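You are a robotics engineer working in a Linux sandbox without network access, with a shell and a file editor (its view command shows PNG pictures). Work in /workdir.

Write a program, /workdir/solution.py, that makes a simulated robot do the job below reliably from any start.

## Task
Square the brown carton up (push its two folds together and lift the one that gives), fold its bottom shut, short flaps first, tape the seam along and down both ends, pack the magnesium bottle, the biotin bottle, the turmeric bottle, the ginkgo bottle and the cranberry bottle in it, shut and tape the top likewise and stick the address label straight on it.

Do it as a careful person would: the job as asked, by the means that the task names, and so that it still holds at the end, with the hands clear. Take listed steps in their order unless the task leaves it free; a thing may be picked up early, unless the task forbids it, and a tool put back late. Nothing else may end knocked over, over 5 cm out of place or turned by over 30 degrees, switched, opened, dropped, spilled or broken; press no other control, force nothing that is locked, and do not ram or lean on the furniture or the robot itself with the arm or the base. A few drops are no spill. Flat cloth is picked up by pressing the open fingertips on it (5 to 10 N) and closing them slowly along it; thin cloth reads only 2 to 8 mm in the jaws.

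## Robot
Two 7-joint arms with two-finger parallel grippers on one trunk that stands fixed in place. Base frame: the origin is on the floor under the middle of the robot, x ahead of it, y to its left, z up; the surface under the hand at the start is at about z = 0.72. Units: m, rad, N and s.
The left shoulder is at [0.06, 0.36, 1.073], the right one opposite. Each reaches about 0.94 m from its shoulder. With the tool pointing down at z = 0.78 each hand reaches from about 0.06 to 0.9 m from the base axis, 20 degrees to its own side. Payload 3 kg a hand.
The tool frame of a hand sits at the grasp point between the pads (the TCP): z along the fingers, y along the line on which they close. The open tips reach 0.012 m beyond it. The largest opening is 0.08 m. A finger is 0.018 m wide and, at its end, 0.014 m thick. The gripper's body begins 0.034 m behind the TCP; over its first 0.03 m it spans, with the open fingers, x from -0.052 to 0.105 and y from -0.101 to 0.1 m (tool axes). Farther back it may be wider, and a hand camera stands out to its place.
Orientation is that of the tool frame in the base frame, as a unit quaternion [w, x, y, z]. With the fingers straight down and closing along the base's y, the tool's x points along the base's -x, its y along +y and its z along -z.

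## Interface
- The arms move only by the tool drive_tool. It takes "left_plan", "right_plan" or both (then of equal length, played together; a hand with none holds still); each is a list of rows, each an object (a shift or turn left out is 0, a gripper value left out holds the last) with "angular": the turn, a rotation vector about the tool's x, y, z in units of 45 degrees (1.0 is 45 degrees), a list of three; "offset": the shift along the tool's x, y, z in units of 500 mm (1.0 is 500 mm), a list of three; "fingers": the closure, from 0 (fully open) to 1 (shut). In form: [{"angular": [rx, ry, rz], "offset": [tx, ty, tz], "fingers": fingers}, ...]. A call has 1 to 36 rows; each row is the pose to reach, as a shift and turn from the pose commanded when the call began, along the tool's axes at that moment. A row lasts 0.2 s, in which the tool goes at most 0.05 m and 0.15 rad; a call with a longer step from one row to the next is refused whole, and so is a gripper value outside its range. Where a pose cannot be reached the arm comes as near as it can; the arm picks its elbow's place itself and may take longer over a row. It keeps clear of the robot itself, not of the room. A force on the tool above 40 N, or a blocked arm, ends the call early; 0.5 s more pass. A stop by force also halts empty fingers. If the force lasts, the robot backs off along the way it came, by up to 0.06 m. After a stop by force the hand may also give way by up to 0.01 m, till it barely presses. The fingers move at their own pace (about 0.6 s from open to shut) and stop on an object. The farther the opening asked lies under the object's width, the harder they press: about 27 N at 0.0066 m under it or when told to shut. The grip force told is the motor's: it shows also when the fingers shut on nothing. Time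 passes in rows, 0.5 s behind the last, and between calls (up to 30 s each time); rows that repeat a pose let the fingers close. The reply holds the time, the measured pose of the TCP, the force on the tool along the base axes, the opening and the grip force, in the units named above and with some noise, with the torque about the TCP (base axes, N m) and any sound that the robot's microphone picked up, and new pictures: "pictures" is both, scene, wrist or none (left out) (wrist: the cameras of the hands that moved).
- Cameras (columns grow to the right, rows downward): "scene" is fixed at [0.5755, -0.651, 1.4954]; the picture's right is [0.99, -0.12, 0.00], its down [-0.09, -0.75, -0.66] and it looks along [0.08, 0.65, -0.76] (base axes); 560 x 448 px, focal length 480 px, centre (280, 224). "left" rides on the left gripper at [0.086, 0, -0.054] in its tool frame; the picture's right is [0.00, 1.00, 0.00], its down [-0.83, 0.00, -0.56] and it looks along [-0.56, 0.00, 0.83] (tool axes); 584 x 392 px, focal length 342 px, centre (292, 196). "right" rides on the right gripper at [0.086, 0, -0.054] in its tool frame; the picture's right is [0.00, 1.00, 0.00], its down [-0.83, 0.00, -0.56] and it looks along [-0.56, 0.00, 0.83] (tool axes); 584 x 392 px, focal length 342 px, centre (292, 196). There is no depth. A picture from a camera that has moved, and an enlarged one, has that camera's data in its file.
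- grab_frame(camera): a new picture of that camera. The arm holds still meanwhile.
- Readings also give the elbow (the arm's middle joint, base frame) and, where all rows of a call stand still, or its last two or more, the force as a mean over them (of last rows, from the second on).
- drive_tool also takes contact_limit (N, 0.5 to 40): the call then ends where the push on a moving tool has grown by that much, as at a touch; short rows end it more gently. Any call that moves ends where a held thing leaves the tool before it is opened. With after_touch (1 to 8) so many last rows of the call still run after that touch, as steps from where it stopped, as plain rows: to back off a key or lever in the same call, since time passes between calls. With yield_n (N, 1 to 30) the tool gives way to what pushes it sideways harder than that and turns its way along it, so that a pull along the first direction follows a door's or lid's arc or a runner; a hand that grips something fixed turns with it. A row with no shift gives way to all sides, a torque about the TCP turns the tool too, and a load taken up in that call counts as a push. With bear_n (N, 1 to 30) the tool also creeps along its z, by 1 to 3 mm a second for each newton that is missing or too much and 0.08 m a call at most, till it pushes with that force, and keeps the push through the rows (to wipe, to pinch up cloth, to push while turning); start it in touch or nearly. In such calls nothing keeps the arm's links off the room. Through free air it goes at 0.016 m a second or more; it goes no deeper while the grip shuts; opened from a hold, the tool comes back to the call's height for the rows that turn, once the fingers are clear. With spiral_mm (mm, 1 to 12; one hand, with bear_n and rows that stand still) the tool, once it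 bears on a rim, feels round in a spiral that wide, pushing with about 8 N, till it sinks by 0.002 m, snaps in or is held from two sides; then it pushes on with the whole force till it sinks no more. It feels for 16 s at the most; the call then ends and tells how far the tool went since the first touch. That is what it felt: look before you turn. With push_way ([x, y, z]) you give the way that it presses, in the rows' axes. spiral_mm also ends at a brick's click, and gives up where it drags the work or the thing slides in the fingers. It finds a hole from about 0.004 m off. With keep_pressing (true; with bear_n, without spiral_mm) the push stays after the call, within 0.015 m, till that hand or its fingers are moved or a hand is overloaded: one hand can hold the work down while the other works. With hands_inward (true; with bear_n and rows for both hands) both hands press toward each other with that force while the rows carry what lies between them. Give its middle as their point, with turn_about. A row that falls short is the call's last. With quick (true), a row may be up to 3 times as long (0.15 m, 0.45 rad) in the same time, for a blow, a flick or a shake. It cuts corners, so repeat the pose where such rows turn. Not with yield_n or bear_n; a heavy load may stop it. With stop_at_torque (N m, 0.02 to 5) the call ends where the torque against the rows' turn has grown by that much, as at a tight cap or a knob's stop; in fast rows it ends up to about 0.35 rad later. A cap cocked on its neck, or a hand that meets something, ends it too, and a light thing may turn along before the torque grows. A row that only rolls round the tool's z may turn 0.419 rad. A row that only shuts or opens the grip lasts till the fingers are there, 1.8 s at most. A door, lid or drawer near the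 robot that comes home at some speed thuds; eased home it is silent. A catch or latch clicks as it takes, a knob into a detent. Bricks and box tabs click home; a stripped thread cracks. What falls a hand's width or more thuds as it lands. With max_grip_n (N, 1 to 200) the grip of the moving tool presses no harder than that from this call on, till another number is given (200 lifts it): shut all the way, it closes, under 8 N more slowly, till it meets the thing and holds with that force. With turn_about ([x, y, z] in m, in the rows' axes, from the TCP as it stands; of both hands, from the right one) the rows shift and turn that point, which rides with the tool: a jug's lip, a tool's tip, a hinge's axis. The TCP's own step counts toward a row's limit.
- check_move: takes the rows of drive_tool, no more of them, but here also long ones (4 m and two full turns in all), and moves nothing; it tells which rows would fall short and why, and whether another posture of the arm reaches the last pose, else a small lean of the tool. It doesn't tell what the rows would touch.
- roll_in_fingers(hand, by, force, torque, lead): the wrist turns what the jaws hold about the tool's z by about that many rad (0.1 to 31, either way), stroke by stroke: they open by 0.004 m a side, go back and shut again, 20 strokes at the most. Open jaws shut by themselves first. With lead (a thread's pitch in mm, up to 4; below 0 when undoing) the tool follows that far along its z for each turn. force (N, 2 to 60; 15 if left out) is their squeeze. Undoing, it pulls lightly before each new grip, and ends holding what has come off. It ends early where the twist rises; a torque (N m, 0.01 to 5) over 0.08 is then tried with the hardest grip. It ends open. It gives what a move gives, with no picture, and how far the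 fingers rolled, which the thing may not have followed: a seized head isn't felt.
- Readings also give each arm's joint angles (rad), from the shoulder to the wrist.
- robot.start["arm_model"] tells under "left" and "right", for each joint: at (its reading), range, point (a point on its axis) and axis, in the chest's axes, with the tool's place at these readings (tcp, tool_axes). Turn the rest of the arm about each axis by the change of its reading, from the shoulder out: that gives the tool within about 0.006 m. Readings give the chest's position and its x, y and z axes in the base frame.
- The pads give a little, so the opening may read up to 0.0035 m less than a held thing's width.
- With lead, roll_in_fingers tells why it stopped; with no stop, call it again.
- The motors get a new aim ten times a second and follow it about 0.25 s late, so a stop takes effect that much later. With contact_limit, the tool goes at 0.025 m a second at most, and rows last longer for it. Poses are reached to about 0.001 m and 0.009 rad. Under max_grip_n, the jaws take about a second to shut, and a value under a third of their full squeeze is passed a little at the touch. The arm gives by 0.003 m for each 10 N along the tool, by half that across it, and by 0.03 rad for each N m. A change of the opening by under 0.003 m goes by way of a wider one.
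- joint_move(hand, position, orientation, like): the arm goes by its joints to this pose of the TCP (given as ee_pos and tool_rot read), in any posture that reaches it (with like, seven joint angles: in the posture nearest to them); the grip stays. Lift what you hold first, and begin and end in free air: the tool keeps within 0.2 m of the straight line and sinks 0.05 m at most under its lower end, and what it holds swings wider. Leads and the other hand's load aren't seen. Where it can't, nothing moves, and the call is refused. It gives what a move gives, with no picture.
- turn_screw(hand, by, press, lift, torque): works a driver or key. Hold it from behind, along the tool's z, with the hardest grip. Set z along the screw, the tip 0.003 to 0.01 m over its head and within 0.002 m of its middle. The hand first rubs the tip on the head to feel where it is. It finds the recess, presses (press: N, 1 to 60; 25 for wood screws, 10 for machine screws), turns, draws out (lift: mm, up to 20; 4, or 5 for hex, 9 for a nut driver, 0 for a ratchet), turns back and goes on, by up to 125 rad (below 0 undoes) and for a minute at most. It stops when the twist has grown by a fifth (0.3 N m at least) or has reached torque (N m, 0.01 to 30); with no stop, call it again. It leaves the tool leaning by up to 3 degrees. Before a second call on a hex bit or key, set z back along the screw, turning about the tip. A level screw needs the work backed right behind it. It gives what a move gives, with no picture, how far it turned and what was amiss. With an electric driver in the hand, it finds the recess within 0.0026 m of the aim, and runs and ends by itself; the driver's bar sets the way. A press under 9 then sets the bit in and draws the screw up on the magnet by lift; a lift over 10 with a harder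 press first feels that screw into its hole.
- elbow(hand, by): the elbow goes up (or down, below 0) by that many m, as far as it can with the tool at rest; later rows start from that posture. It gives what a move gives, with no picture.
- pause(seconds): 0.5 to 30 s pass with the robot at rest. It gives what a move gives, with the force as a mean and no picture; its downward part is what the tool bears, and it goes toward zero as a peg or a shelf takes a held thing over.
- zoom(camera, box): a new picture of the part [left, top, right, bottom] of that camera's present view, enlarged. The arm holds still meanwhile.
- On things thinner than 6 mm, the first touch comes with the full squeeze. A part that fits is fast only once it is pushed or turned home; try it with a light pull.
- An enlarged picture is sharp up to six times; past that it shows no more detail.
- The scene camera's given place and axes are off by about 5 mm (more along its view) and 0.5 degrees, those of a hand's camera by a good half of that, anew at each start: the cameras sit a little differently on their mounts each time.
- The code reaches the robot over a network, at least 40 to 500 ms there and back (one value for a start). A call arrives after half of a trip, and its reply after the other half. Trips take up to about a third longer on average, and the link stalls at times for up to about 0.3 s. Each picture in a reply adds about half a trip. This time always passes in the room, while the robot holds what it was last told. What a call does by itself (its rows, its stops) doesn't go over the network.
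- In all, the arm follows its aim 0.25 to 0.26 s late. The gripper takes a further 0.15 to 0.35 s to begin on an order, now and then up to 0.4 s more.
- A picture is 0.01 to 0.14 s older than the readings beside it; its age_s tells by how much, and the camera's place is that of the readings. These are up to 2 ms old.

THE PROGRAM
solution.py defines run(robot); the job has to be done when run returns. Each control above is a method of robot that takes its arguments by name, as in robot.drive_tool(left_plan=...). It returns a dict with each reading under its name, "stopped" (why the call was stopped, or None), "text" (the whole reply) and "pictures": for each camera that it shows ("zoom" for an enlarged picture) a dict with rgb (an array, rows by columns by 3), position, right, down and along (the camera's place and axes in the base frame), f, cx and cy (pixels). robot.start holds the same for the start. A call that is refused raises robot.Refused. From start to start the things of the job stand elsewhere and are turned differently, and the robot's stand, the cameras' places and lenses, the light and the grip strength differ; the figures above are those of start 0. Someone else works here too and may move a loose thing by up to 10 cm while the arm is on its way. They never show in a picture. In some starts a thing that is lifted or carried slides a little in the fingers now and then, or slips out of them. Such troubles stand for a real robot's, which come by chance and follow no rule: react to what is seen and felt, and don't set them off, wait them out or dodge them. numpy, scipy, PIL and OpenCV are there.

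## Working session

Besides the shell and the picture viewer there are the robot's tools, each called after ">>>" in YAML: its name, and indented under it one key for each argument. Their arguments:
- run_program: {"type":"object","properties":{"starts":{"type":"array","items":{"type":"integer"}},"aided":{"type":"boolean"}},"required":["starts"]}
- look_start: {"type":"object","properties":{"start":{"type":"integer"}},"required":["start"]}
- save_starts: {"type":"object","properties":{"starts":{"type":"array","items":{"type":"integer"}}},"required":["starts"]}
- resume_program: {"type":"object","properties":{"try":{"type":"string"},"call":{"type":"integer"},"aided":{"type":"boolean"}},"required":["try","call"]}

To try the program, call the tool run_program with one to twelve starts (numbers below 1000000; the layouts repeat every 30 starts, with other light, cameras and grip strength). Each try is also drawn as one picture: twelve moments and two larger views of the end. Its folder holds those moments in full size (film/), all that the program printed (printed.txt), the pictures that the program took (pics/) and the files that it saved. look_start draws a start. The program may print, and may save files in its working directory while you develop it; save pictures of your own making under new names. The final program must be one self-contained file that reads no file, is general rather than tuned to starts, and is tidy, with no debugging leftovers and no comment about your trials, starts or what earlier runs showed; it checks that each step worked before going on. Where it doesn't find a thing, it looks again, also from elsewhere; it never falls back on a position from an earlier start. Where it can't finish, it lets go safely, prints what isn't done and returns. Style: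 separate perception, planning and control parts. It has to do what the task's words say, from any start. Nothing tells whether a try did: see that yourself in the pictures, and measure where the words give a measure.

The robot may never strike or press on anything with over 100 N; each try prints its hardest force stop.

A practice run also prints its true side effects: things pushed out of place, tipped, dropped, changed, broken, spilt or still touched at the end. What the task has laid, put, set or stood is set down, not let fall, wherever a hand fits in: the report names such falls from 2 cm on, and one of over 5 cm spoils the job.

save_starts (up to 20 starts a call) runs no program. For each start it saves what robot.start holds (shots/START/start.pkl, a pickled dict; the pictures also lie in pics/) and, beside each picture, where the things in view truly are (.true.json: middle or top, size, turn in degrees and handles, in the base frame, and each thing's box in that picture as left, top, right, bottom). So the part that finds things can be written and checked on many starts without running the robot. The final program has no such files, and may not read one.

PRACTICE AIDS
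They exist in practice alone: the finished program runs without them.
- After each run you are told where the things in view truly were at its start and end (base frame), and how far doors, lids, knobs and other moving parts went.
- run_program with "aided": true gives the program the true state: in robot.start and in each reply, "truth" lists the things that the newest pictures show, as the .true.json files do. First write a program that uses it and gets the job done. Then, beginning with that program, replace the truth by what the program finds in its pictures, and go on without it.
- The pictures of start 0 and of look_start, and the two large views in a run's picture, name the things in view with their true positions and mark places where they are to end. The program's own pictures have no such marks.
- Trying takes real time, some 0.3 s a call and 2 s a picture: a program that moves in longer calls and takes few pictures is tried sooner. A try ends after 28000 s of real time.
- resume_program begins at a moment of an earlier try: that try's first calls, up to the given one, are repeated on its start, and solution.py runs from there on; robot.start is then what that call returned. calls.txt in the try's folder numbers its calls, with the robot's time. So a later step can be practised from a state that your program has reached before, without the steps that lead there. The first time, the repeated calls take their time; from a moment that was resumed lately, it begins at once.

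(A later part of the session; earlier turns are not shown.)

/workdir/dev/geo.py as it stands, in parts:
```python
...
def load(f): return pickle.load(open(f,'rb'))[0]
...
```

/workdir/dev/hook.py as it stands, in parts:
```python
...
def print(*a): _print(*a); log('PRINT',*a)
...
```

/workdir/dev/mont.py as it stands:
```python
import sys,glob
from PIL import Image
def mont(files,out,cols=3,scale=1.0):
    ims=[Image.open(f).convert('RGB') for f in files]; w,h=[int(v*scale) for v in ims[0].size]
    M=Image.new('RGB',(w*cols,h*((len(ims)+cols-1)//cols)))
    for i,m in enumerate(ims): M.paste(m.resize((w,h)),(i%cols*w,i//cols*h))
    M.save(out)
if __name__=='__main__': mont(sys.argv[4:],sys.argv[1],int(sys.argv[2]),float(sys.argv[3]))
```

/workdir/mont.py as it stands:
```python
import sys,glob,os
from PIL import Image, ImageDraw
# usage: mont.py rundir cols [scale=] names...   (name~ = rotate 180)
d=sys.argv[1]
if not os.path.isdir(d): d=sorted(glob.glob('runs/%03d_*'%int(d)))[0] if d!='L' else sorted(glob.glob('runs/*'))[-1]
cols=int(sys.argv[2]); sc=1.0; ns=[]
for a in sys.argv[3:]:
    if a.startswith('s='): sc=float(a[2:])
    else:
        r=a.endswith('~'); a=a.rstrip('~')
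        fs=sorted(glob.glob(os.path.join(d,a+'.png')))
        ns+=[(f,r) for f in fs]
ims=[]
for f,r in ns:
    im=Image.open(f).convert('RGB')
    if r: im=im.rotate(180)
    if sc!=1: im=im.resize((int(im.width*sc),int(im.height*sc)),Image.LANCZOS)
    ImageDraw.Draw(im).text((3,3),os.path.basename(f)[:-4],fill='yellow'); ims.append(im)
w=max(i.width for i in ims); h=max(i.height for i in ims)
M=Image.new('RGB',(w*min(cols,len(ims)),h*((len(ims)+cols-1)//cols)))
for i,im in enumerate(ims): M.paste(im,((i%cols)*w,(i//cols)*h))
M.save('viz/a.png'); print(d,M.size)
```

>>> run_program:
  starts: [180,181,182,183,184,185,186,187,188,189]

```text
start 180: the program ran to its end; ended at 1000 s after 575 calls; force stops 0; side effects: none; picture: runs/091_start180/film.png
truly, at the start (base frame, m): brown carton middle [0.662, -0.082, 0.722], turned -72.0 degrees; magnesium bottle middle [0.618, 0.085, 0.764], turned -71.0 degrees; brown carton inside top [0.615, -0.097, 0.798], turned -72.0 degrees; biotin bottle middle [0.648, 0.242, 0.758], turned -137.0 degrees; turmeric bottle middle [0.72, 0.125, 0.763], turned -72.0 degrees; ginkgo bottle middle [0.73, 0.2, 0.761], turned -108.0 degrees; cranberry bottle middle [0.831, 0.089, 0.762], turned -123.0 degrees; address label middle [0.89, 0.228, 0.795], turned -87.0 degrees; brown carton back bottom flap middle [0.619, -0.253, 0.731], turned to 0.0 degrees (shut 90.0, open 0.0); display hook middle [0.721, 0.363, 0.755], turned -90.0 degrees; brown carton front bottom flap middle [0.573, -0.111, 0.722], turned to 0.0 degrees (shut 90.0, open 0.0); display hook middle [0.721, 0.415, 0.755], turned -90.0 degrees; brown carton left bottom flap middle [0.567, -0.081, 0.728], turned to 0.0 degrees (shut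 90.0, open 0.0); brown carton back wall middle [0.709, -0.224, 0.731], turned to 178.0 degrees (shut 90.0, open 0.0); stand post middle [0.815, 0.375, 0.809], turned -90.0 degrees; display hook middle [0.721, 0.467, 0.755], turned -90.0 degrees
truly, at the end (base frame, m): brown carton middle [0.625, -0.035, 0.777], turned 0.0 degrees; address label middle [0.625, -0.143, 0.835], turned -91.0 degrees; brown carton left top flap middle [0.559, -0.11, 0.829], turned to 89.9 degrees (shut 90.0, open 0.0); brown carton front top flap middle [0.625, -0.073, 0.833], turned to 90.2 degrees (shut 90.0, open 0.0); brown carton back top flap middle [0.63, -0.15, 0.833], turned to 90.2 degrees (shut 90.0, open 0.0); brown carton left wall middle [0.521, -0.111, 0.777], turned to 87.5 degrees (shut 90.0, open 0.0); brown carton back wall middle [0.63, -0.189, 0.777], turned to 92.5 degrees (shut 90.0, open 0.0); brown carton right top flap middle [0.696, -0.114, 0.829], turned to 89.9 degrees (shut 90.0, open 0.0); brown carton right wall middle [0.734, -0.113, 0.777], turned to 87.5 degrees (shut 90.0, open 0.0)
truly, parts that move: brown carton back bottom flap turns from 90 (shut) to 0 (open) degrees: 0 at the start, -1.5 to 90.3 on the way, 90 at the end; brown carton front bottom flap turns from 90 (shut) to 0 (open) degrees: 0 at the start, -1.5 to 90.3 on the way, 90 at the end; brown carton left bottom flap turns from 90 (shut) to 0 (open) degrees: 0 at the start, 0 to 90.8 on the way, 89.7 at the end; brown carton back wall turns from 90 (shut) to 0 (open) degrees: 178 at the start, 45 to 178 on the way, 92.5 at the end; brown carton left wall turns from 90 (shut) to 0 (open) degrees: 2 at the start, 2 to 88.1 on the way, 87.5 at the end; brown carton left top flap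 turns from 90 (shut) to 0 (open) degrees: 0 at the start, 0 to 101.1 on the way, 89.9 at the end; brown carton front top flap turns from 90 (shut) to 0 (open) degrees: 0 at the start, -161.2 to 90.3 on the way, 90.2 at the end; brown carton right bottom flap turns from 90 (shut) to 0 (open) degrees: -0 at the start, -0 to 92.2 on the way, 89.7 at the end
The carton is packed, taped and labelled.

start 181: the program ran to its end; ended at 955 s after 560 calls; force stops 0; side effects: none; picture: runs/091_start181/film.png
truly, at the start (base frame, m): brown carton middle [0.7, -0.036, 0.722], turned -96.0 degrees; magnesium bottle middle [0.602, 0.129, 0.764], turned -65.0 degrees; brown carton inside top [0.651, -0.031, 0.798], turned -96.0 degrees; biotin bottle middle [0.653, 0.239, 0.758], turned -87.0 degrees; turmeric bottle middle [0.703, 0.132, 0.763], turned -60.0 degrees; ginkgo bottle middle [0.759, 0.24, 0.761], turned -113.0 degrees; cranberry bottle middle [0.821, 0.166, 0.762], turned -101.0 degrees; address label middle [0.936, 0.211, 0.795], turned -115.0 degrees; brown carton back bottom flap middle [0.591, -0.176, 0.731], turned to 0.0 degrees (shut 90.0, open 0.0); brown carton front bottom flap middle [0.607, -0.026, 0.722], turned to 0.0 degrees (shut 90.0, open 0.0); brown carton back wall middle [0.685, -0.185, 0.731], turned to 178.0 degrees (shut 90.0, open 0.0); brown carton left bottom flap middle [0.614, 0.003, 0.728], turned to 0.0 degrees (shut 90.0, open 0.0); brown carton left wall middle [0.704, -0.006, 0.728], turned to 2.0 degrees (shut 90.0, open 0.0); brown carton back top flap middle [0.778, -0.195, 0.731], turned to 0.0 degrees (shut 90.0, open 0.0); brown carton front top flap middle [0.794, -0.046, 0.722], turned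 to 0.0 degrees (shut 90.0, open 0.0); brown carton left top flap middle [0.793, -0.016, 0.728], turned to 0.0 degrees (shut 90.0, open 0.0)
truly, at the end (base frame, m): brown carton middle [0.621, -0.036, 0.777], turned 1.0 degrees; address label middle [0.62, -0.142, 0.835], turned -89.0 degrees; brown carton left top flap middle [0.557, -0.113, 0.829], turned to 89.9 degrees (shut 90.0, open 0.0); brown carton front top flap middle [0.622, -0.074, 0.833], turned to 90.2 degrees (shut 90.0, open 0.0); brown carton back top flap middle [0.63, -0.151, 0.833], turned to 90.2 degrees (shut 90.0, open 0.0); brown carton left wall middle [0.519, -0.115, 0.777], turned to 87.5 degrees (shut 90.0, open 0.0); brown carton back wall middle [0.631, -0.19, 0.777], turned to 92.5 degrees (shut 90.0, open 0.0); brown carton right top flap middle [0.694, -0.113, 0.829], turned to 89.9 degrees (shut 90.0, open 0.0); brown carton front bottom flap middle [0.622, -0.074, 0.722], turned to 90.0 degrees (shut 90.0, open 0.0); brown carton right wall middle [0.733, -0.111, 0.777], turned to 87.5 degrees (shut 90.0, open 0.0)
truly, parts that move: brown carton back bottom flap turns from 90 (shut) to 0 (open) degrees: 0 at the start, -1.5 to 90.3 on the way, 90 at the end; brown carton front bottom flap turns from 90 (shut) to 0 (open) degrees: 0 at the start, -1.5 to 90.3 on the way, 90 at the end; brown carton back wall turns from 90 (shut) to 0 (open) degrees: 178 at the start, 45 to 178 on the way, 92.5 at the end; brown carton left bottom flap turns from 90 (shut) to 0 (open) degrees: 0 at the start, 0 to 91.9 on the way, 89.7 at the end; brown carton left wall turns from 90 (shut) to 0 (open) degrees: 2 at the start, 2 to 87.8 on the way, 87.5 at the end; brown carton back top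 flap turns from 90 (shut) to 0 (open) degrees: 0 at the start, -160.5 to 90.7 on the way, 90.2 at the end; brown carton front top flap turns from 90 (shut) to 0 (open) degrees: 0 at the start, -158.8 to 90.3 on the way, 90.2 at the end; brown carton left top flap turns from 90 (shut) to 0 (open) degrees: 0 at the start, 0 to 101.1 on the way, 89.9 at the end
Trying again: the fingers did not catch the cranberry bottle
The carton is packed, taped and labelled.

start 182: the program ran to its end; ended at 1248 s after 660 calls; force stops 0; side effects: none; picture: runs/091_start182/film.png
truly, at the start (base frame, m): brown carton middle [0.678, -0.104, 0.722], turned -78.0 degrees; magnesium bottle middle [0.615, 0.063, 0.764], turned -92.0 degrees; brown carton inside top [0.63, -0.114, 0.798], turned -78.0 degrees; biotin bottle middle [0.603, 0.211, 0.758], turned -71.0 degrees; turmeric bottle middle [0.709, 0.122, 0.763], turned -57.0 degrees; ginkgo bottle middle [0.621, 0.134, 0.761], turned -86.0 degrees; cranberry bottle middle [0.788, 0.145, 0.762], turned -99.0 degrees; address label middle [0.926, 0.218, 0.795], turned -77.0 degrees; display hook middle [0.721, 0.363, 0.755], turned -90.0 degrees; brown carton left bottom flap middle [0.584, -0.093, 0.728], turned to 0.0 degrees (shut 90.0, open 0.0); brown carton front bottom flap middle [0.587, -0.123, 0.722], turned to 0.0 degrees (shut 90.0, open 0.0); stand post middle [0.815, 0.375, 0.809], turned -90.0 degrees; brown carton back bottom flap middle [0.617, -0.269, 0.731], turned to 0.0 degrees (shut 90.0, open 0.0); display hook middle [0.721, 0.415, 0.755], turned -90.0 degrees; brown carton left wall middle [0.672, -0.074, 0.728], turned to 2.0 degrees (shut 90.0, open 0.0); brown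 carton back wall middle [0.709, -0.25, 0.731], turned to 178.0 degrees (shut 90.0, open 0.0)
truly, at the end (base frame, m): brown carton middle [0.61, -0.048, 0.777], turned 2.0 degrees; address label middle [0.61, -0.158, 0.835], turned -88.0 degrees; brown carton left top flap middle [0.548, -0.126, 0.829], turned to 89.8 degrees (shut 90.0, open 0.0); brown carton front top flap middle [0.612, -0.086, 0.833], turned to 90.1 degrees (shut 90.0, open 0.0); brown carton back top flap middle [0.621, -0.163, 0.833], turned to 90.1 degrees (shut 90.0, open 0.0); brown carton left wall middle [0.51, -0.129, 0.777], turned to 87.6 degrees (shut 90.0, open 0.0); brown carton back wall middle [0.623, -0.201, 0.777], turned to 92.4 degrees (shut 90.0, open 0.0); brown carton right top flap middle [0.685, -0.123, 0.829], turned to 89.8 degrees (shut 90.0, open 0.0); brown carton right wall middle [0.723, -0.12, 0.777], turned to 87.6 degrees (shut 90.0, open 0.0)
truly, parts that move: brown carton left bottom flap turns from 90 (shut) to 0 (open) degrees: 0 at the start, 0 to 90.9 on the way, 89.7 at the end; brown carton front bottom flap turns from 90 (shut) to 0 (open) degrees: 0 at the start, -1.5 to 90.3 on the way, 90 at the end; brown carton back bottom flap turns from 90 (shut) to 0 (open) degrees: 0 at the start, -1.5 to 90.3 on the way, 90 at the end; brown carton left wall turns from 90 (shut) to 0 (open) degrees: 2 at the start, 2 to 135 on the way, 87.6 at the end; brown carton back wall turns from 90 (shut) to 0 (open) degrees: 178 at the start, 45 to 178 on the way, 92.4 at the end; brown carton left top flap turns from 90 (shut) to 0 (open) degrees: 0 at the start, 0 to 101.1 on the way, 89.8 at the end; brown carton back top flap turns from 90 (shut) to 0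 (open) degrees: 0 at the start, -159.4 to 90.7 on the way, 90.1 at the end; brown carton front top flap turns from 90 (shut) to 0 (open) degrees: 0 at the start, -159.9 to 90.3 on the way, 90.1 at the end
Trying again: stopped in row 1 (right hand): the held thing left the tool; the commanded pose is now the measured one
Trying again: stopped in row 26 (right hand): the held thing left the tool; the commanded pose is now the measured one
The carton is packed, taped and labelled.

start 183: the program ran to its end; ended at 1146 s after 692 calls; force stops 0; side effects: none; picture: runs/091_start183/film.png
truly, at the start (base frame, m): brown carton middle [0.701, -0.097, 0.722], turned -100.0 degrees; magnesium bottle middle [0.617, 0.143, 0.764], turned -88.0 degrees; brown carton inside top [0.652, -0.088, 0.798], turned -100.0 degrees; biotin bottle middle [0.625, 0.22, 0.758], turned -115.0 degrees; turmeric bottle middle [0.733, 0.113, 0.763], turned -68.0 degrees; ginkgo bottle middle [0.73, 0.216, 0.761], turned -88.0 degrees; cranberry bottle middle [0.838, 0.04, 0.762], turned -92.0 degrees; address label middle [0.936, 0.243, 0.795], turned -58.0 degrees; brown carton back bottom flap middle [0.584, -0.229, 0.731], turned to 0.0 degrees (shut 90.0, open 0.0); brown carton back wall middle [0.677, -0.244, 0.731], turned to 178.0 degrees (shut 90.0, open 0.0); brown carton back top flap middle [0.769, -0.26, 0.731], turned to 0.0 degrees (shut 90.0, open 0.0); brown carton front bottom flap middle [0.609, -0.081, 0.722], turned to 0.0 degrees (shut 90.0, open 0.0); brown carton left bottom flap middle [0.618, -0.052, 0.728], turned to 0.0 degrees (shut 90.0, open 0.0); brown carton left wall middle [0.706, -0.067, 0.728], turned to 2.0 degrees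 (shut 90.0, open 0.0); brown carton front top flap middle [0.794, -0.112, 0.722], turned to 0.0 degrees (shut 90.0, open 0.0); red tape gun middle [0.843, -0.428, 0.749], turned 8.0 degrees
truly, at the end (base frame, m): brown carton middle [0.609, -0.038, 0.777], turned 3.0 degrees; address label middle [0.608, -0.146, 0.835], turned -87.0 degrees; brown carton left top flap middle [0.546, -0.117, 0.829], turned to 89.9 degrees (shut 90.0, open 0.0); brown carton front top flap middle [0.611, -0.076, 0.833], turned to 90.2 degrees (shut 90.0, open 0.0); brown carton back top flap middle [0.619, -0.153, 0.833], turned to 90.2 degrees (shut 90.0, open 0.0); brown carton left wall middle [0.508, -0.12, 0.777], turned to 88.4 degrees (shut 90.0, open 0.0); brown carton back wall middle [0.621, -0.191, 0.777], turned to 91.6 degrees (shut 90.0, open 0.0); brown carton right top flap middle [0.684, -0.112, 0.829], turned to 89.9 degrees (shut 90.0, open 0.0)
truly, parts that move: brown carton back bottom flap turns from 90 (shut) to 0 (open) degrees: 0 at the start, -1.5 to 90.3 on the way, 90 at the end; brown carton back wall turns from 90 (shut) to 0 (open) degrees: 178 at the start, 45 to 178 on the way, 91.6 at the end; brown carton back top flap turns from 90 (shut) to 0 (open) degrees: 0 at the start, -155.2 to 90.8 on the way, 90.2 at the end; brown carton front bottom flap turns from 90 (shut) to 0 (open) degrees: 0 at the start, -1.5 to 90.3 on the way, 90 at the end; brown carton left bottom flap turns from 90 (shut) to 0 (open) degrees: 0 at the start, 0 to 90.8 on the way, 89.7 at the end; brown carton left wall turns from 90 (shut) to 0 (open) degrees: 2 at the start, 2 to 88.4 on the way, 88.4 at the end; brown carton front top flap turns from 90 (shut)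 to 0 (open) degrees: 0 at the start, -155.9 to 90.3 on the way, 90.2 at the end; brown carton left top flap turns from 90 (shut) to 0 (open) degrees: 0 at the start, 0 to 101.1 on the way, 89.9 at the end
Trying again: stopped in row 3 (right hand): the held thing left the tool; the commanded pose is now the measured one
Trying again: stopped in row 28 (right hand): the held thing left the tool; the commanded pose is now the measured one
The carton is packed, taped and labelled.

start 184: the program ran to its end; ended at 954 s after 556 calls; force stops 0; side effects: none; picture: runs/091_start184/film.png
truly, at the start (base frame, m): brown carton middle [0.692, -0.09, 0.722], turned -70.0 degrees; magnesium bottle middle [0.6, 0.132, 0.764], turned -85.0 degrees; brown carton inside top [0.646, -0.107, 0.798], turned -70.0 degrees; biotin bottle middle [0.628, 0.218, 0.758], turned -108.0 degrees; turmeric bottle middle [0.716, 0.114, 0.763], turned -73.0 degrees; ginkgo bottle middle [0.747, 0.254, 0.761], turned -74.0 degrees; cranberry bottle middle [0.834, 0.028, 0.762], turned -78.0 degrees; address label middle [0.929, 0.211, 0.795], turned -79.0 degrees; brown carton back bottom flap middle [0.656, -0.263, 0.731], turned to 0.0 degrees (shut 90.0, open 0.0); brown carton front bottom flap middle [0.604, -0.122, 0.722], turned to 0.0 degrees (shut 90.0, open 0.0); brown carton left bottom flap middle [0.598, -0.092, 0.728], turned to 0.0 degrees (shut 90.0, open 0.0); brown carton right bottom flap middle [0.67, -0.29, 0.724], turned to -0.0 degrees (shut 90.0, open 0.0); brown carton back wall middle [0.744, -0.23, 0.731], turned to 178.0 degrees (shut 90.0, open 0.0); brown carton left wall middle [0.682, -0.061, 0.728], turned to 2.0 degrees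 (shut 90.0, open 0.0); brown carton right wall middle [0.755, -0.259, 0.724], turned to 2.0 degrees (shut 90.0, open 0.0); display hook middle [0.721, 0.363, 0.755], turned -90.0 degrees
truly, at the end (base frame, m): brown carton middle [0.626, -0.049, 0.777], turned 2.0 degrees; address label middle [0.628, -0.157, 0.835], turned -88.0 degrees; brown carton left top flap middle [0.564, -0.127, 0.829], turned to 89.9 degrees (shut 90.0, open 0.0); brown carton front top flap middle [0.628, -0.087, 0.833], turned to 90.2 degrees (shut 90.0, open 0.0); brown carton back top flap middle [0.637, -0.164, 0.833], turned to 90.2 degrees (shut 90.0, open 0.0); brown carton left wall middle [0.526, -0.13, 0.777], turned to 87.5 degrees (shut 90.0, open 0.0); brown carton back wall middle [0.639, -0.202, 0.777], turned to 92.5 degrees (shut 90.0, open 0.0); brown carton right top flap middle [0.701, -0.124, 0.829], turned to 89.9 degrees (shut 90.0, open 0.0); brown carton right wall middle [0.739, -0.121, 0.777], turned to 87.5 degrees (shut 90.0, open 0.0)
truly, parts that move: brown carton back bottom flap turns from 90 (shut) to 0 (open) degrees: 0 at the start, -1.5 to 90.3 on the way, 90 at the end; brown carton front bottom flap turns from 90 (shut) to 0 (open) degrees: 0 at the start, -1.5 to 90.3 on the way, 90 at the end; brown carton left bottom flap turns from 90 (shut) to 0 (open) degrees: 0 at the start, 0 to 91 on the way, 89.7 at the end; brown carton right bottom flap turns from 90 (shut) to 0 (open) degrees: -0 at the start, -0 to 92.2 on the way, 89.7 at the end; brown carton back wall turns from 90 (shut) to 0 (open) degrees: 178 at the start, 45 to 178 on the way, 92.5 at the end; brown carton left wall turns from 90 (shut) to 0 (open) degrees: 2 at the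 start, 2 to 87.8 on the way, 87.5 at the end; brown carton right wall turns from 90 (shut) to 0 (open) degrees: 2 at the start, 2 to 135 on the way, 87.5 at the end; brown carton left top flap turns from 90 (shut) to 0 (open) degrees: 0 at the start, 0 to 101.1 on the way, 89.9 at the end
The carton is packed, taped and labelled.

start 185: the program ran to its end; ended at 1018 s after 552 calls; force stops 0; side effects: none; picture: runs/091_start185/film.png
truly, at the start (base frame, m): brown carton middle [0.708, -0.083, 0.722], turned -91.0 degrees; magnesium bottle middle [0.616, 0.142, 0.764], turned -96.0 degrees; brown carton inside top [0.659, -0.082, 0.798], turned -91.0 degrees; biotin bottle middle [0.671, 0.218, 0.758], turned -86.0 degrees; turmeric bottle middle [0.696, 0.104, 0.763], turned -62.0 degrees; ginkgo bottle middle [0.756, 0.234, 0.761], turned -69.0 degrees; cranberry bottle middle [0.793, 0.077, 0.762], turned -64.0 degrees; address label middle [0.912, 0.233, 0.795], turned -97.0 degrees; display hook middle [0.721, 0.363, 0.755], turned -90.0 degrees; stand post middle [0.815, 0.375, 0.809], turned -90.0 degrees; display hook middle [0.721, 0.415, 0.755], turned -90.0 degrees; brown carton back bottom flap middle [0.612, -0.232, 0.731], turned to 0.0 degrees (shut 90.0, open 0.0); brown carton front bottom flap middle [0.614, -0.082, 0.722], turned to 0.0 degrees (shut 90.0, open 0.0); brown carton left bottom flap middle [0.619, -0.052, 0.728], turned to 0.0 degrees (shut 90.0, open 0.0); brown carton right bottom flap middle [0.615, -0.262, 0.724], turned to -0.0 degrees (shut 90.0, open 0.0); stand post middle [0.815, 0.455, 0.809], turned -90.0 degrees
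truly, at the end (base frame, m): brown carton middle [0.625, -0.044, 0.777], turned -1.0 degrees; address label middle [0.62, -0.149, 0.835], turned -90.0 degrees; brown carton left top flap middle [0.559, -0.118, 0.829], turned to 89.8 degrees (shut 90.0, open 0.0); brown carton front top flap middle [0.625, -0.082, 0.833], turned to 90.2 degrees (shut 90.0, open 0.0); brown carton back top flap middle [0.63, -0.159, 0.833], turned to 90.1 degrees (shut 90.0, open 0.0); brown carton left wall middle [0.52, -0.119, 0.777], turned to 87.6 degrees (shut 90.0, open 0.0); brown carton back wall middle [0.629, -0.198, 0.777], turned to 92.4 degrees (shut 90.0, open 0.0); brown carton right top flap middle [0.696, -0.123, 0.829], turned to 89.8 degrees (shut 90.0, open 0.0); brown carton right wall middle [0.734, -0.123, 0.777], turned to 87.6 degrees (shut 90.0, open 0.0)
truly, parts that move: brown carton back bottom flap turns from 90 (shut) to 0 (open) degrees: 0 at the start, -1.5 to 90.3 on the way, 90 at the end; brown carton front bottom flap turns from 90 (shut) to 0 (open) degrees: 0 at the start, -1.5 to 90.3 on the way, 90 at the end; brown carton left bottom flap turns from 90 (shut) to 0 (open) degrees: 0 at the start, 0 to 90.9 on the way, 89.7 at the end; brown carton right bottom flap turns from 90 (shut) to 0 (open) degrees: -0 at the start, -0 to 92.3 on the way, 89.7 at the end; brown carton back wall turns from 90 (shut) to 0 (open) degrees: 178 at the start, 45 to 178 on the way, 92.4 at the end; brown carton right wall turns from 90 (shut) to 0 (open) degrees: 2 at the start, 2 to 135 on the way, 87.6 at the end; brown carton left wall turns from 90 (shut) to 0 (open) degrees: 2 at the start, 2 to 87.6 on the way, 87.6 at the end; brown carton left top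 flap turns from 90 (shut) to 0 (open) degrees: 0 at the start, 0 to 101.1 on the way, 89.8 at the end
The carton is packed, taped and labelled.

start 186: the program ran to its end; ended at 924 s after 542 calls; force stops 0; side effects: none; picture: runs/091_start186/film.png
truly, at the start (base frame, m): brown carton middle [0.685, -0.04, 0.722], turned -89.0 degrees; magnesium bottle middle [0.606, 0.142, 0.764], turned -87.0 degrees; brown carton inside top [0.636, -0.041, 0.798], turned -89.0 degrees; biotin bottle middle [0.669, 0.266, 0.758], turned -89.0 degrees; turmeric bottle middle [0.723, 0.12, 0.763], turned -66.0 degrees; ginkgo bottle middle [0.744, 0.243, 0.761], turned -76.0 degrees; cranberry bottle middle [0.825, 0.176, 0.762], turned -101.0 degrees; address label middle [0.941, 0.172, 0.795], turned -98.0 degrees; brown carton back bottom flap middle [0.595, -0.192, 0.731], turned to 0.0 degrees (shut 90.0, open 0.0); brown carton back wall middle [0.689, -0.189, 0.731], turned to 178.0 degrees (shut 90.0, open 0.0); brown carton right bottom flap middle [0.6, -0.222, 0.724], turned to -0.0 degrees (shut 90.0, open 0.0); brown carton right wall middle [0.69, -0.22, 0.724], turned to 2.0 degrees (shut 90.0, open 0.0); display hook middle [0.721, 0.363, 0.755], turned -90.0 degrees; brown carton front bottom flap middle [0.592, -0.042, 0.722], turned to 0.0 degrees (shut 90.0, open 0.0); brown carton left bottom flap middle [0.595, -0.012, 0.728], turned to 0.0 degrees (shut 90.0, open 0.0); brown carton back top flap middle [0.783, -0.187, 0.731], turned to 0.0 degrees (shut 90.0, open 0.0)
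truly, at the end (base frame, m): brown carton middle [0.622, -0.046, 0.777], turned 1.0 degrees; address label middle [0.619, -0.15, 0.835], turned -89.0 degrees; brown carton left top flap middle [0.557, -0.123, 0.829], turned to 89.9 degrees (shut 90.0, open 0.0); brown carton front top flap middle [0.622, -0.085, 0.833], turned to 90.2 degrees (shut 90.0, open 0.0); brown carton back top flap middle [0.629, -0.162, 0.833], turned to 90.2 degrees (shut 90.0, open 0.0); brown carton left wall middle [0.519, -0.125, 0.777], turned to 87.6 degrees (shut 90.0, open 0.0); brown carton back wall middle [0.63, -0.2, 0.777], turned to 92.4 degrees (shut 90.0, open 0.0); brown carton right top flap middle [0.695, -0.124, 0.829], turned to 89.9 degrees (shut 90.0, open 0.0); brown carton right wall middle [0.733, -0.122, 0.777], turned to 87.6 degrees (shut 90.0, open 0.0)
truly, parts that move: brown carton back bottom flap turns from 90 (shut) to 0 (open) degrees: 0 at the start, -1.5 to 90.3 on the way, 90 at the end; brown carton back wall turns from 90 (shut) to 0 (open) degrees: 178 at the start, 45 to 178 on the way, 92.4 at the end; brown carton right bottom flap turns from 90 (shut) to 0 (open) degrees: -0 at the start, -0 to 92.4 on the way, 89.7 at the end; brown carton right wall turns from 90 (shut) to 0 (open) degrees: 2 at the start, 2 to 135 on the way, 87.6 at the end; brown carton front bottom flap turns from 90 (shut) to 0 (open) degrees: 0 at the start, -1.5 to 90.3 on the way, 90 at the end; brown carton left bottom flap turns from 90 (shut) to 0 (open) degrees: 0 at the start, 0 to 91 on the way, 89.7 at the end; brown carton back top flap turns from 90 (shut) to 0 (open) degrees: 0 at the start, -158.9 to 90.6 on the way, 90.2 at the end; brown carton left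 wall turns from 90 (shut) to 0 (open) degrees: 2 at the start, 2 to 87.8 on the way, 87.6 at the end
The carton is packed, taped and labelled.

start 187: the program ran to its end; ended at 892 s after 517 calls; force stops 0; side effects: none; picture: runs/091_start187/film.png
truly, at the start (base frame, m): brown carton middle [0.744, -0.03, 0.722], turned -93.0 degrees; magnesium bottle middle [0.607, 0.13, 0.764], turned -75.0 degrees; brown carton inside top [0.694, -0.027, 0.798], turned -93.0 degrees; biotin bottle middle [0.685, 0.232, 0.758], turned -102.0 degrees; turmeric bottle middle [0.7, 0.128, 0.763], turned -59.0 degrees; ginkgo bottle middle [0.766, 0.242, 0.761], turned -114.0 degrees; cranberry bottle middle [0.824, 0.147, 0.762], turned -115.0 degrees; address label middle [0.935, 0.201, 0.795], turned -80.0 degrees; brown carton back bottom flap middle [0.643, -0.175, 0.731], turned to 0.0 degrees (shut 90.0, open 0.0); brown carton right bottom flap middle [0.645, -0.205, 0.724], turned to -0.0 degrees (shut 90.0, open 0.0); brown carton back wall middle [0.737, -0.179, 0.731], turned to 178.0 degrees (shut 90.0, open 0.0); brown carton right wall middle [0.735, -0.21, 0.724], turned to 2.0 degrees (shut 90.0, open 0.0); brown carton front bottom flap middle [0.65, -0.025, 0.722], turned to 0.0 degrees (shut 90.0, open 0.0); brown carton back top flap middle [0.83, -0.184, 0.731], turned to 0.0 degrees (shut 90.0, open 0.0); brown carton left bottom flap middle [0.655, 0.005, 0.728], turned to 0.0 degrees (shut 90.0, open 0.0); display hook middle [0.721, 0.363, 0.755], turned -90.0 degrees
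truly, at the end (base frame, m): brown carton middle [0.624, -0.039, 0.777], turned 2.0 degrees; address label middle [0.625, -0.144, 0.835], turned -89.0 degrees; brown carton left top flap middle [0.56, -0.116, 0.829], turned to 89.9 degrees (shut 90.0, open 0.0); brown carton back top flap middle [0.633, -0.154, 0.833], turned to 90.2 degrees (shut 90.0, open 0.0); brown carton front top flap middle [0.625, -0.077, 0.833], turned to 90.2 degrees (shut 90.0, open 0.0); brown carton left wall middle [0.522, -0.119, 0.777], turned to 87.6 degrees (shut 90.0, open 0.0); brown carton back wall middle [0.634, -0.192, 0.777], turned to 92.4 degrees (shut 90.0, open 0.0); brown carton right top flap middle [0.697, -0.115, 0.829], turned to 89.9 degrees (shut 90.0, open 0.0); brown carton right wall middle [0.735, -0.113, 0.777], turned to 87.6 degrees (shut 90.0, open 0.0)
truly, parts that move: brown carton back bottom flap turns from 90 (shut) to 0 (open) degrees: 0 at the start, -1.5 to 90.3 on the way, 90 at the end; brown carton right bottom flap turns from 90 (shut) to 0 (open) degrees: -0 at the start, -0 to 91.6 on the way, 89.7 at the end; brown carton back wall turns from 90 (shut) to 0 (open) degrees: 178 at the start, 45 to 178 on the way, 92.4 at the end; brown carton right wall turns from 90 (shut) to 0 (open) degrees: 2 at the start, 2 to 135 on the way, 87.6 at the end; brown carton front bottom flap turns from 90 (shut) to 0 (open) degrees: 0 at the start, -1.5 to 90.3 on the way, 90 at the end; brown carton back top flap turns from 90 (shut) to 0 (open) degrees: 0 at the start, -158.6 to 90.6 on the way, 90.2 at the end; brown carton left bottom flap turns from 90 (shut) to 0 (open) degrees: 0 at the start, 0 to 91.9 on the way, 89.7 at the end; brown carton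 left wall turns from 90 (shut) to 0 (open) degrees: 2 at the start, 2 to 87.7 on the way, 87.6 at the end
The carton is packed, taped and labelled.

start 188: the program ran to its end; ended at 950 s after 542 calls; force stops 0; side effects: none; picture: runs/091_start188/film.png
truly, at the start (base frame, m): brown carton middle [0.704, -0.089, 0.722], turned -96.0 degrees; magnesium bottle middle [0.6, 0.138, 0.764], turned -98.0 degrees; brown carton inside top [0.655, -0.084, 0.798], turned -96.0 degrees; biotin bottle middle [0.618, 0.222, 0.758], turned -91.0 degrees; turmeric bottle middle [0.677, 0.09, 0.763], turned -30.0 degrees; ginkgo bottle middle [0.736, 0.253, 0.761], turned -81.0 degrees; cranberry bottle middle [0.768, 0.13, 0.762], turned -61.0 degrees; address label middle [0.925, 0.161, 0.795], turned -115.0 degrees; display hook middle [0.721, 0.363, 0.755], turned -90.0 degrees; display hook middle [0.721, 0.415, 0.755], turned -90.0 degrees; stand post middle [0.815, 0.375, 0.809], turned -90.0 degrees; display hook middle [0.721, 0.467, 0.755], turned -90.0 degrees; stand post middle [0.815, 0.455, 0.809], turned -90.0 degrees; brown carton back bottom flap middle [0.596, -0.229, 0.731], turned to 0.0 degrees (shut 90.0, open 0.0); brown carton right bottom flap middle [0.597, -0.259, 0.724], turned to -0.0 degrees (shut 90.0, open 0.0); parts holder middle [0.755, 0.415, 0.742], turned -90.0 degrees
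truly, at the end (base frame, m): brown carton middle [0.626, -0.04, 0.777], turned -1.0 degrees; address label middle [0.621, -0.143, 0.835], turned -91.0 degrees; brown carton left top flap middle [0.559, -0.114, 0.829], turned to 89.8 degrees (shut 90.0, open 0.0); brown carton back top flap middle [0.63, -0.155, 0.833], turned to 90.1 degrees (shut 90.0, open 0.0); brown carton front top flap middle [0.625, -0.078, 0.833], turned to 90.2 degrees (shut 90.0, open 0.0); brown carton left wall middle [0.521, -0.115, 0.777], turned to 87.6 degrees (shut 90.0, open 0.0); brown carton back wall middle [0.629, -0.193, 0.777], turned to 92.4 degrees (shut 90.0, open 0.0); brown carton right top flap middle [0.696, -0.119, 0.829], turned to 89.8 degrees (shut 90.0, open 0.0); brown carton front bottom flap middle [0.625, -0.078, 0.722], turned to 90.0 degrees (shut 90.0, open 0.0); brown carton right wall middle [0.735, -0.119, 0.777], turned to 87.6 degrees (shut 90.0, open 0.0)
truly, parts that move: brown carton back bottom flap turns from 90 (shut) to 0 (open) degrees: 0 at the start, -1.5 to 90.3 on the way, 90 at the end; brown carton right bottom flap turns from 90 (shut) to 0 (open) degrees: -0 at the start, -0 to 92 on the way, 89.7 at the end; brown carton left bottom flap turns from 90 (shut) to 0 (open) degrees: 0 at the start, 0 to 91.1 on the way, 89.7 at the end; brown carton back wall turns from 90 (shut) to 0 (open) degrees: 178 at the start, 45 to 178 on the way, 92.4 at the end; brown carton right wall turns from 90 (shut) to 0 (open) degrees: 2 at the start, 2 to 135 on the way, 87.6 at the end; brown carton front bottom flap turns from 90 (shut) to 0 (open) degrees: 0 at the start, -1.5 to 90.3 on the way, 90 at the end; brown carton left wall turns from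 90 (shut) to 0 (open) degrees: 2 at the start, 2 to 87.7 on the way, 87.6 at the end; brown carton back top flap turns from 90 (shut) to 0 (open) degrees: 0 at the start, -163.3 to 90.7 on the way, 90.1 at the end
Trying again: the fingers did not catch the turmeric bottle
The carton is packed, taped and labelled.

start 189: the program ran to its end; ended at 976 s after 552 calls; force stops 0; side effects: none; picture: runs/091_start189/film.png
truly, at the start (base frame, m): brown carton middle [0.684, -0.042, 0.722], turned -71.0 degrees; magnesium bottle middle [0.606, 0.123, 0.764], turned -65.0 degrees; brown carton inside top [0.637, -0.058, 0.798], turned -71.0 degrees; biotin bottle middle [0.704, 0.239, 0.758], turned -109.0 degrees; turmeric bottle middle [0.715, 0.125, 0.763], turned -65.0 degrees; ginkgo bottle middle [0.79, 0.197, 0.761], turned -81.0 degrees; cranberry bottle middle [0.866, 0.064, 0.762], turned -100.0 degrees; address label middle [0.913, 0.213, 0.795], turned -111.0 degrees; brown carton back bottom flap middle [0.643, -0.214, 0.731], turned to 0.0 degrees (shut 90.0, open 0.0); brown carton front bottom flap middle [0.595, -0.072, 0.722], turned to 0.0 degrees (shut 90.0, open 0.0); brown carton left bottom flap middle [0.589, -0.043, 0.728], turned to 0.0 degrees (shut 90.0, open 0.0); stand post middle [0.815, 0.375, 0.809], turned -90.0 degrees; display hook middle [0.721, 0.363, 0.755], turned -90.0 degrees; display hook middle [0.721, 0.415, 0.755], turned -90.0 degrees; stand post middle [0.815, 0.455, 0.809], turned -90.0 degrees; display hook middle [0.721, 0.467, 0.755], turned -90.0 degrees
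truly, at the end (base frame, m): brown carton middle [0.62, -0.048, 0.777], turned 1.0 degrees; address label middle [0.62, -0.157, 0.835], turned -90.0 degrees; brown carton left top flap middle [0.555, -0.124, 0.829], turned to 89.9 degrees (shut 90.0, open 0.0); brown carton front top flap middle [0.621, -0.086, 0.833], turned to 90.2 degrees (shut 90.0, open 0.0); brown carton back top flap middle [0.628, -0.163, 0.833], turned to 90.2 degrees (shut 90.0, open 0.0); brown carton left wall middle [0.517, -0.126, 0.777], turned to 87.6 degrees (shut 90.0, open 0.0); brown carton back wall middle [0.628, -0.202, 0.777], turned to 92.4 degrees (shut 90.0, open 0.0); brown carton right top flap middle [0.693, -0.125, 0.829], turned to 89.9 degrees (shut 90.0, open 0.0); brown carton right wall middle [0.731, -0.124, 0.777], turned to 87.6 degrees (shut 90.0, open 0.0)
truly, parts that move: brown carton back bottom flap turns from 90 (shut) to 0 (open) degrees: 0 at the start, -1.5 to 90.3 on the way, 90 at the end; brown carton front bottom flap turns from 90 (shut) to 0 (open) degrees: 0 at the start, -1.5 to 90.3 on the way, 90 at the end; brown carton left bottom flap turns from 90 (shut) to 0 (open) degrees: 0 at the start, 0 to 91.8 on the way, 89.7 at the end; brown carton left wall turns from 90 (shut) to 0 (open) degrees: 2 at the start, 2 to 87.8 on the way, 87.6 at the end; brown carton back wall turns from 90 (shut) to 0 (open) degrees: 178 at the start, 45 to 178 on the way, 92.4 at the end; brown carton left top flap turns from 90 (shut) to 0 (open) degrees: 0 at the start, 0 to 101.1 on the way, 89.9 at the end; brown carton front top flap turns from 90 (shut) to 0 (open) degrees: 0 at the start, -159.5 to 90.3 on the way, 90.2 at the end; brown carton right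 bottom flap turns from 90 (shut) to 0 (open) degrees: -0 at the start, -0 to 92.2 on the way, 89.7 at the end
The carton is packed, taped and labelled.
```

```bash
cd /workdir; cat /tmp/ends.py; python3 /tmp/ends.py '091*'; cmp solution.py runs/091_start180/solution.py && echo same; cp solution.py dev/final_091.py
```

```text
import sys,glob,os
sys.path.insert(0,'/workdir/dev')
from mont import mont
from PIL import Image
fs=[]
for d in sorted(glob.glob('/workdir/runs/'+sys.argv[1])):
    im=Image.open(d+'/film.png').crop((662,600,1258,1000)); f='/tmp/end_%s.png'%d.split('_')[-1]; im.save(f); fs.append(f); print(d.split('/')[-1],end=' ')
mont(fs,'/tmp/a.png',3,1.0)
091_start180 091_start181 091_start182 091_start183 091_start184 091_start185 091_start186 091_start187 091_start188 091_start189 same
```

View /tmp/a.png

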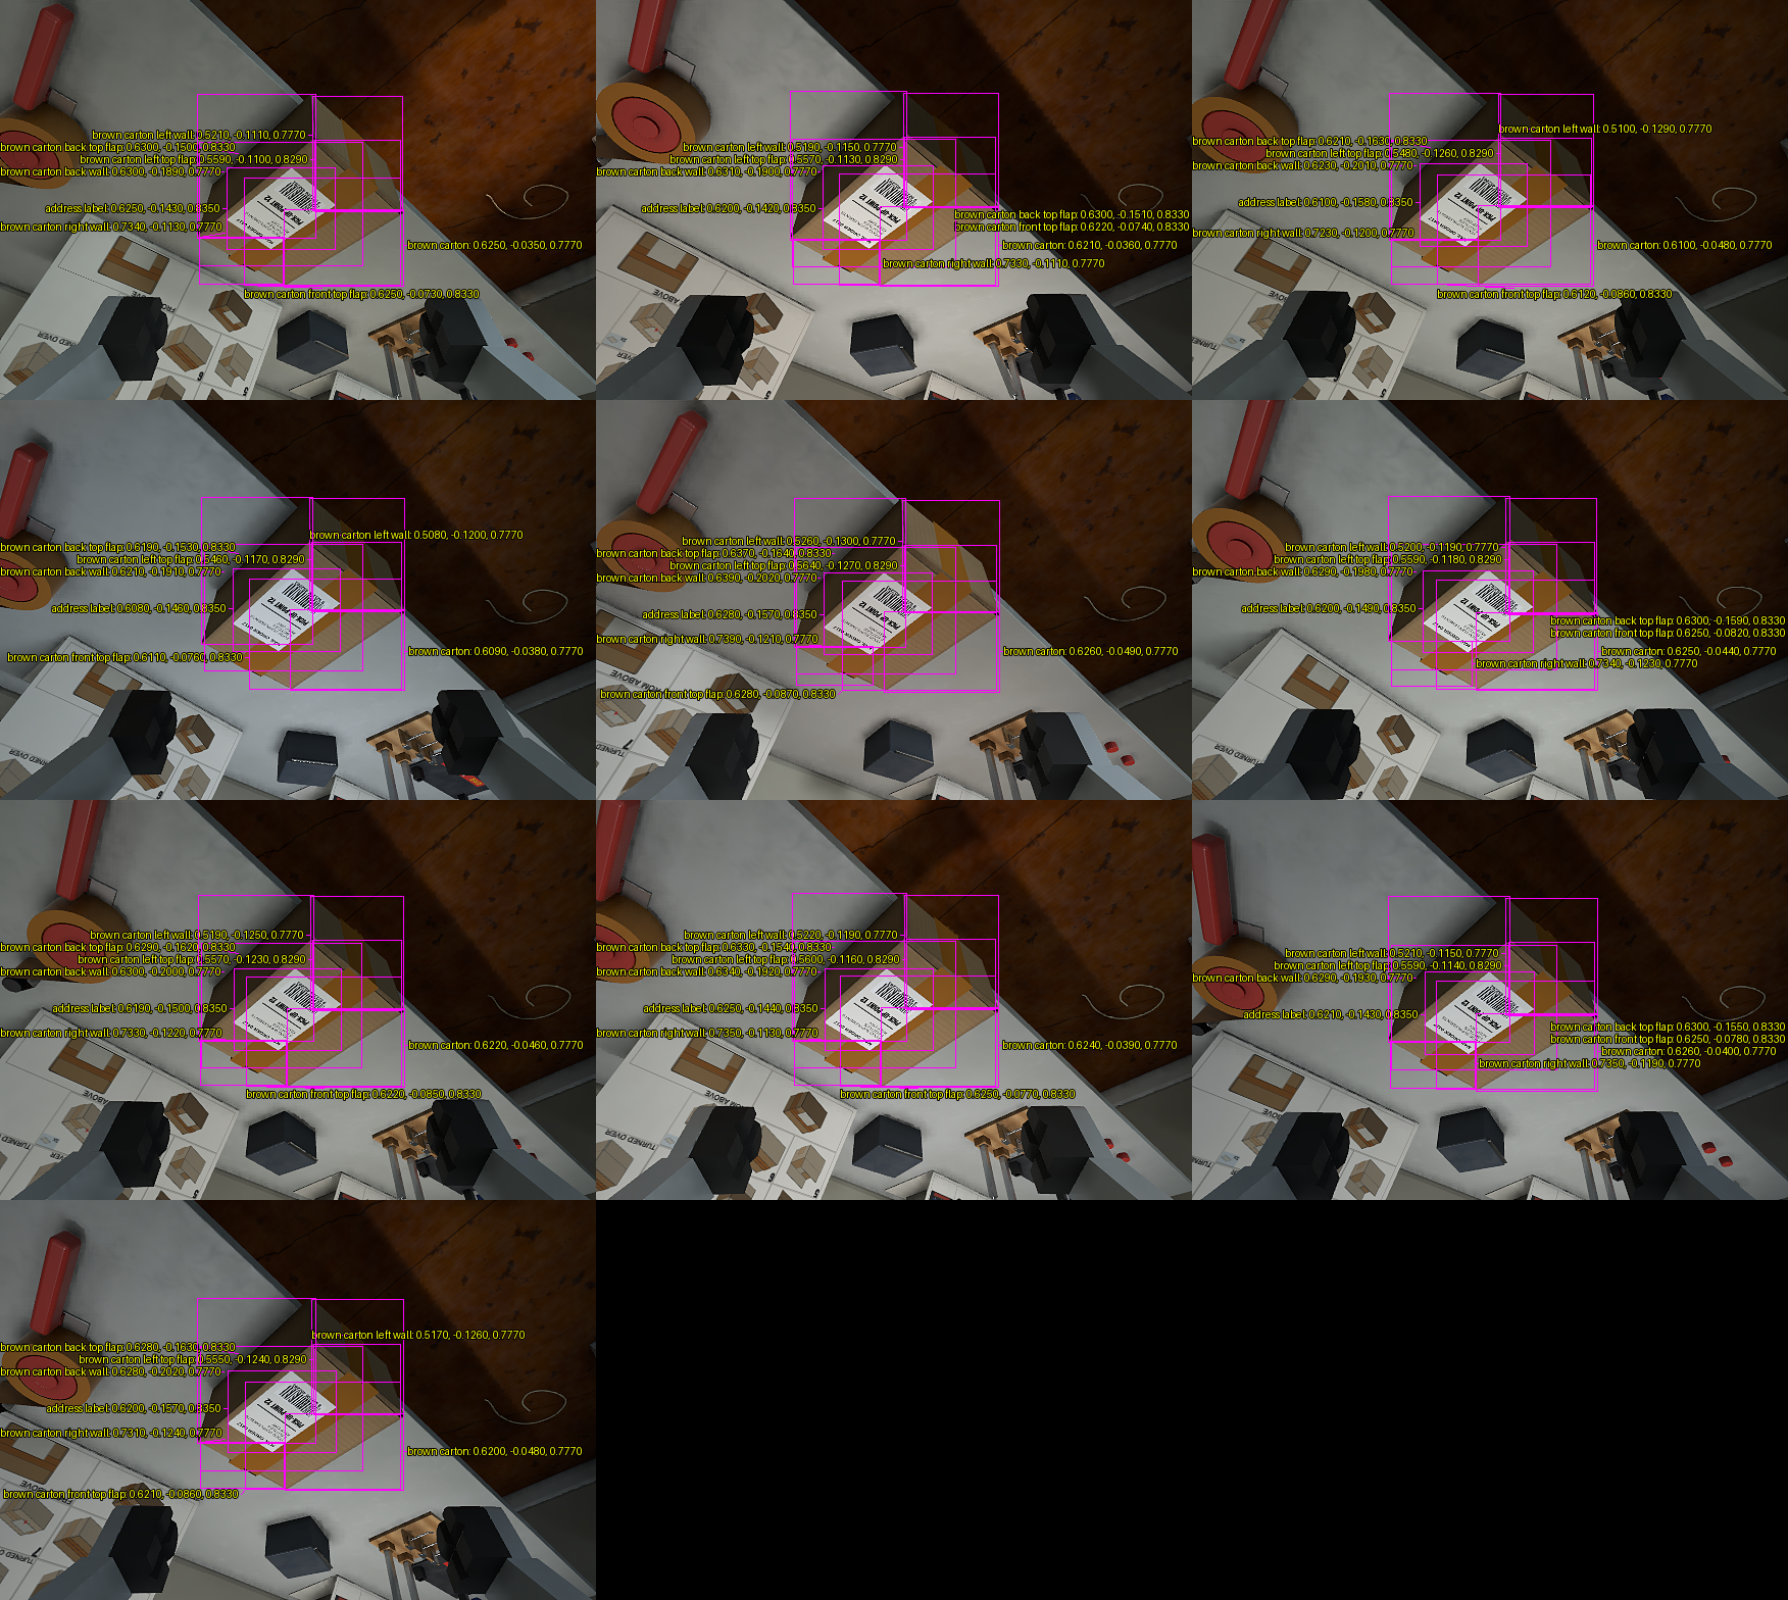

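```bash
cd /workdir; cat > /tmp/chk.py <<'E'
import sys,glob,json,numpy as np
from PIL import Image,ImageDraw
rows=[]
for d in sorted(glob.glob('/workdir/runs/'+sys.argv[1])):
    P=sorted((f[:-5] for f in glob.glob(d+'/pics/*.json') if 'scene' not in f and 'true' not in f),key=lambda f:int(f.split('/')[-1].split('_')[0]))
    J=[json.load(open(f+'.json')) for f in P]
    k=[i for i,(f,j) in enumerate(zip(P,J)) if 'right' in f.split('/')[-1] and j['position'][0]>.8 and j['along'][0]<-.1 and abs(j['along'][1])<.15 and abs(j['position'][1]+.14)<.06]
    looks=[i for i in range(k[0]+2,k[-1]) if 'left' in P[i].split('/')[-1] and abs(J[i]['position'][2]-1.15)<.012 and 'right' in P[i+1].split('/')[-1] and abs(J[i+1]['position'][2]-1.15)<.012]
    sel=[k[0],k[0]-1,looks[-1],k[-1],k[-1]-1]; print(d[-3:],len(k),[P[i].split('/')[-1] for i in sel])
    row=Image.new('RGB',(5*350,235))
    for n,i in enumerate(sel):
        im=Image.open(P[i]+'.png').convert('RGB')
        if n==2: im=im.crop((175,90,409,247))
        row.paste(im.resize((350,235),Image.LANCZOS),(350*n,0))
    ImageDraw.Draw(row).text((4,4),d[-3:],fill='yellow'); rows.append(row)
for part,name in ((rows[:5],'a'),(rows[5:],'b')):
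    m=Image.new('RGB',(1750,235*len(part)))
    for i,r in enumerate(part): m.paste(r,(0,235*i))
    m.save('/tmp/%s.png'%name)
E
python3 /tmp/chk.py '091*'
```

```text
180 2 ['316_right', '315_left', '437_left', '562_right', '561_left']
181 2 ['287_right', '286_left', '433_left', '545_right', '544_left']
182 2 ['328_right', '327_left', '553_left', '652_right', '651_left']
183 2 ['291_right', '290_left', '556_left', '680_right', '679_left']
184 2 ['307_right', '306_left', '429_left', '543_right', '542_left']
185 2 ['303_right', '302_left', '423_left', '539_right', '538_left']
186 2 ['289_right', '288_left', '410_left', '527_right', '526_left']
187 2 ['265_right', '264_left', '386_left', '499_right', '498_left']
188 2 ['260_right', '259_left', '413_left', '526_right', '525_left']
189 2 ['296_right', '295_left', '417_left', '537_right', '536_left']
```

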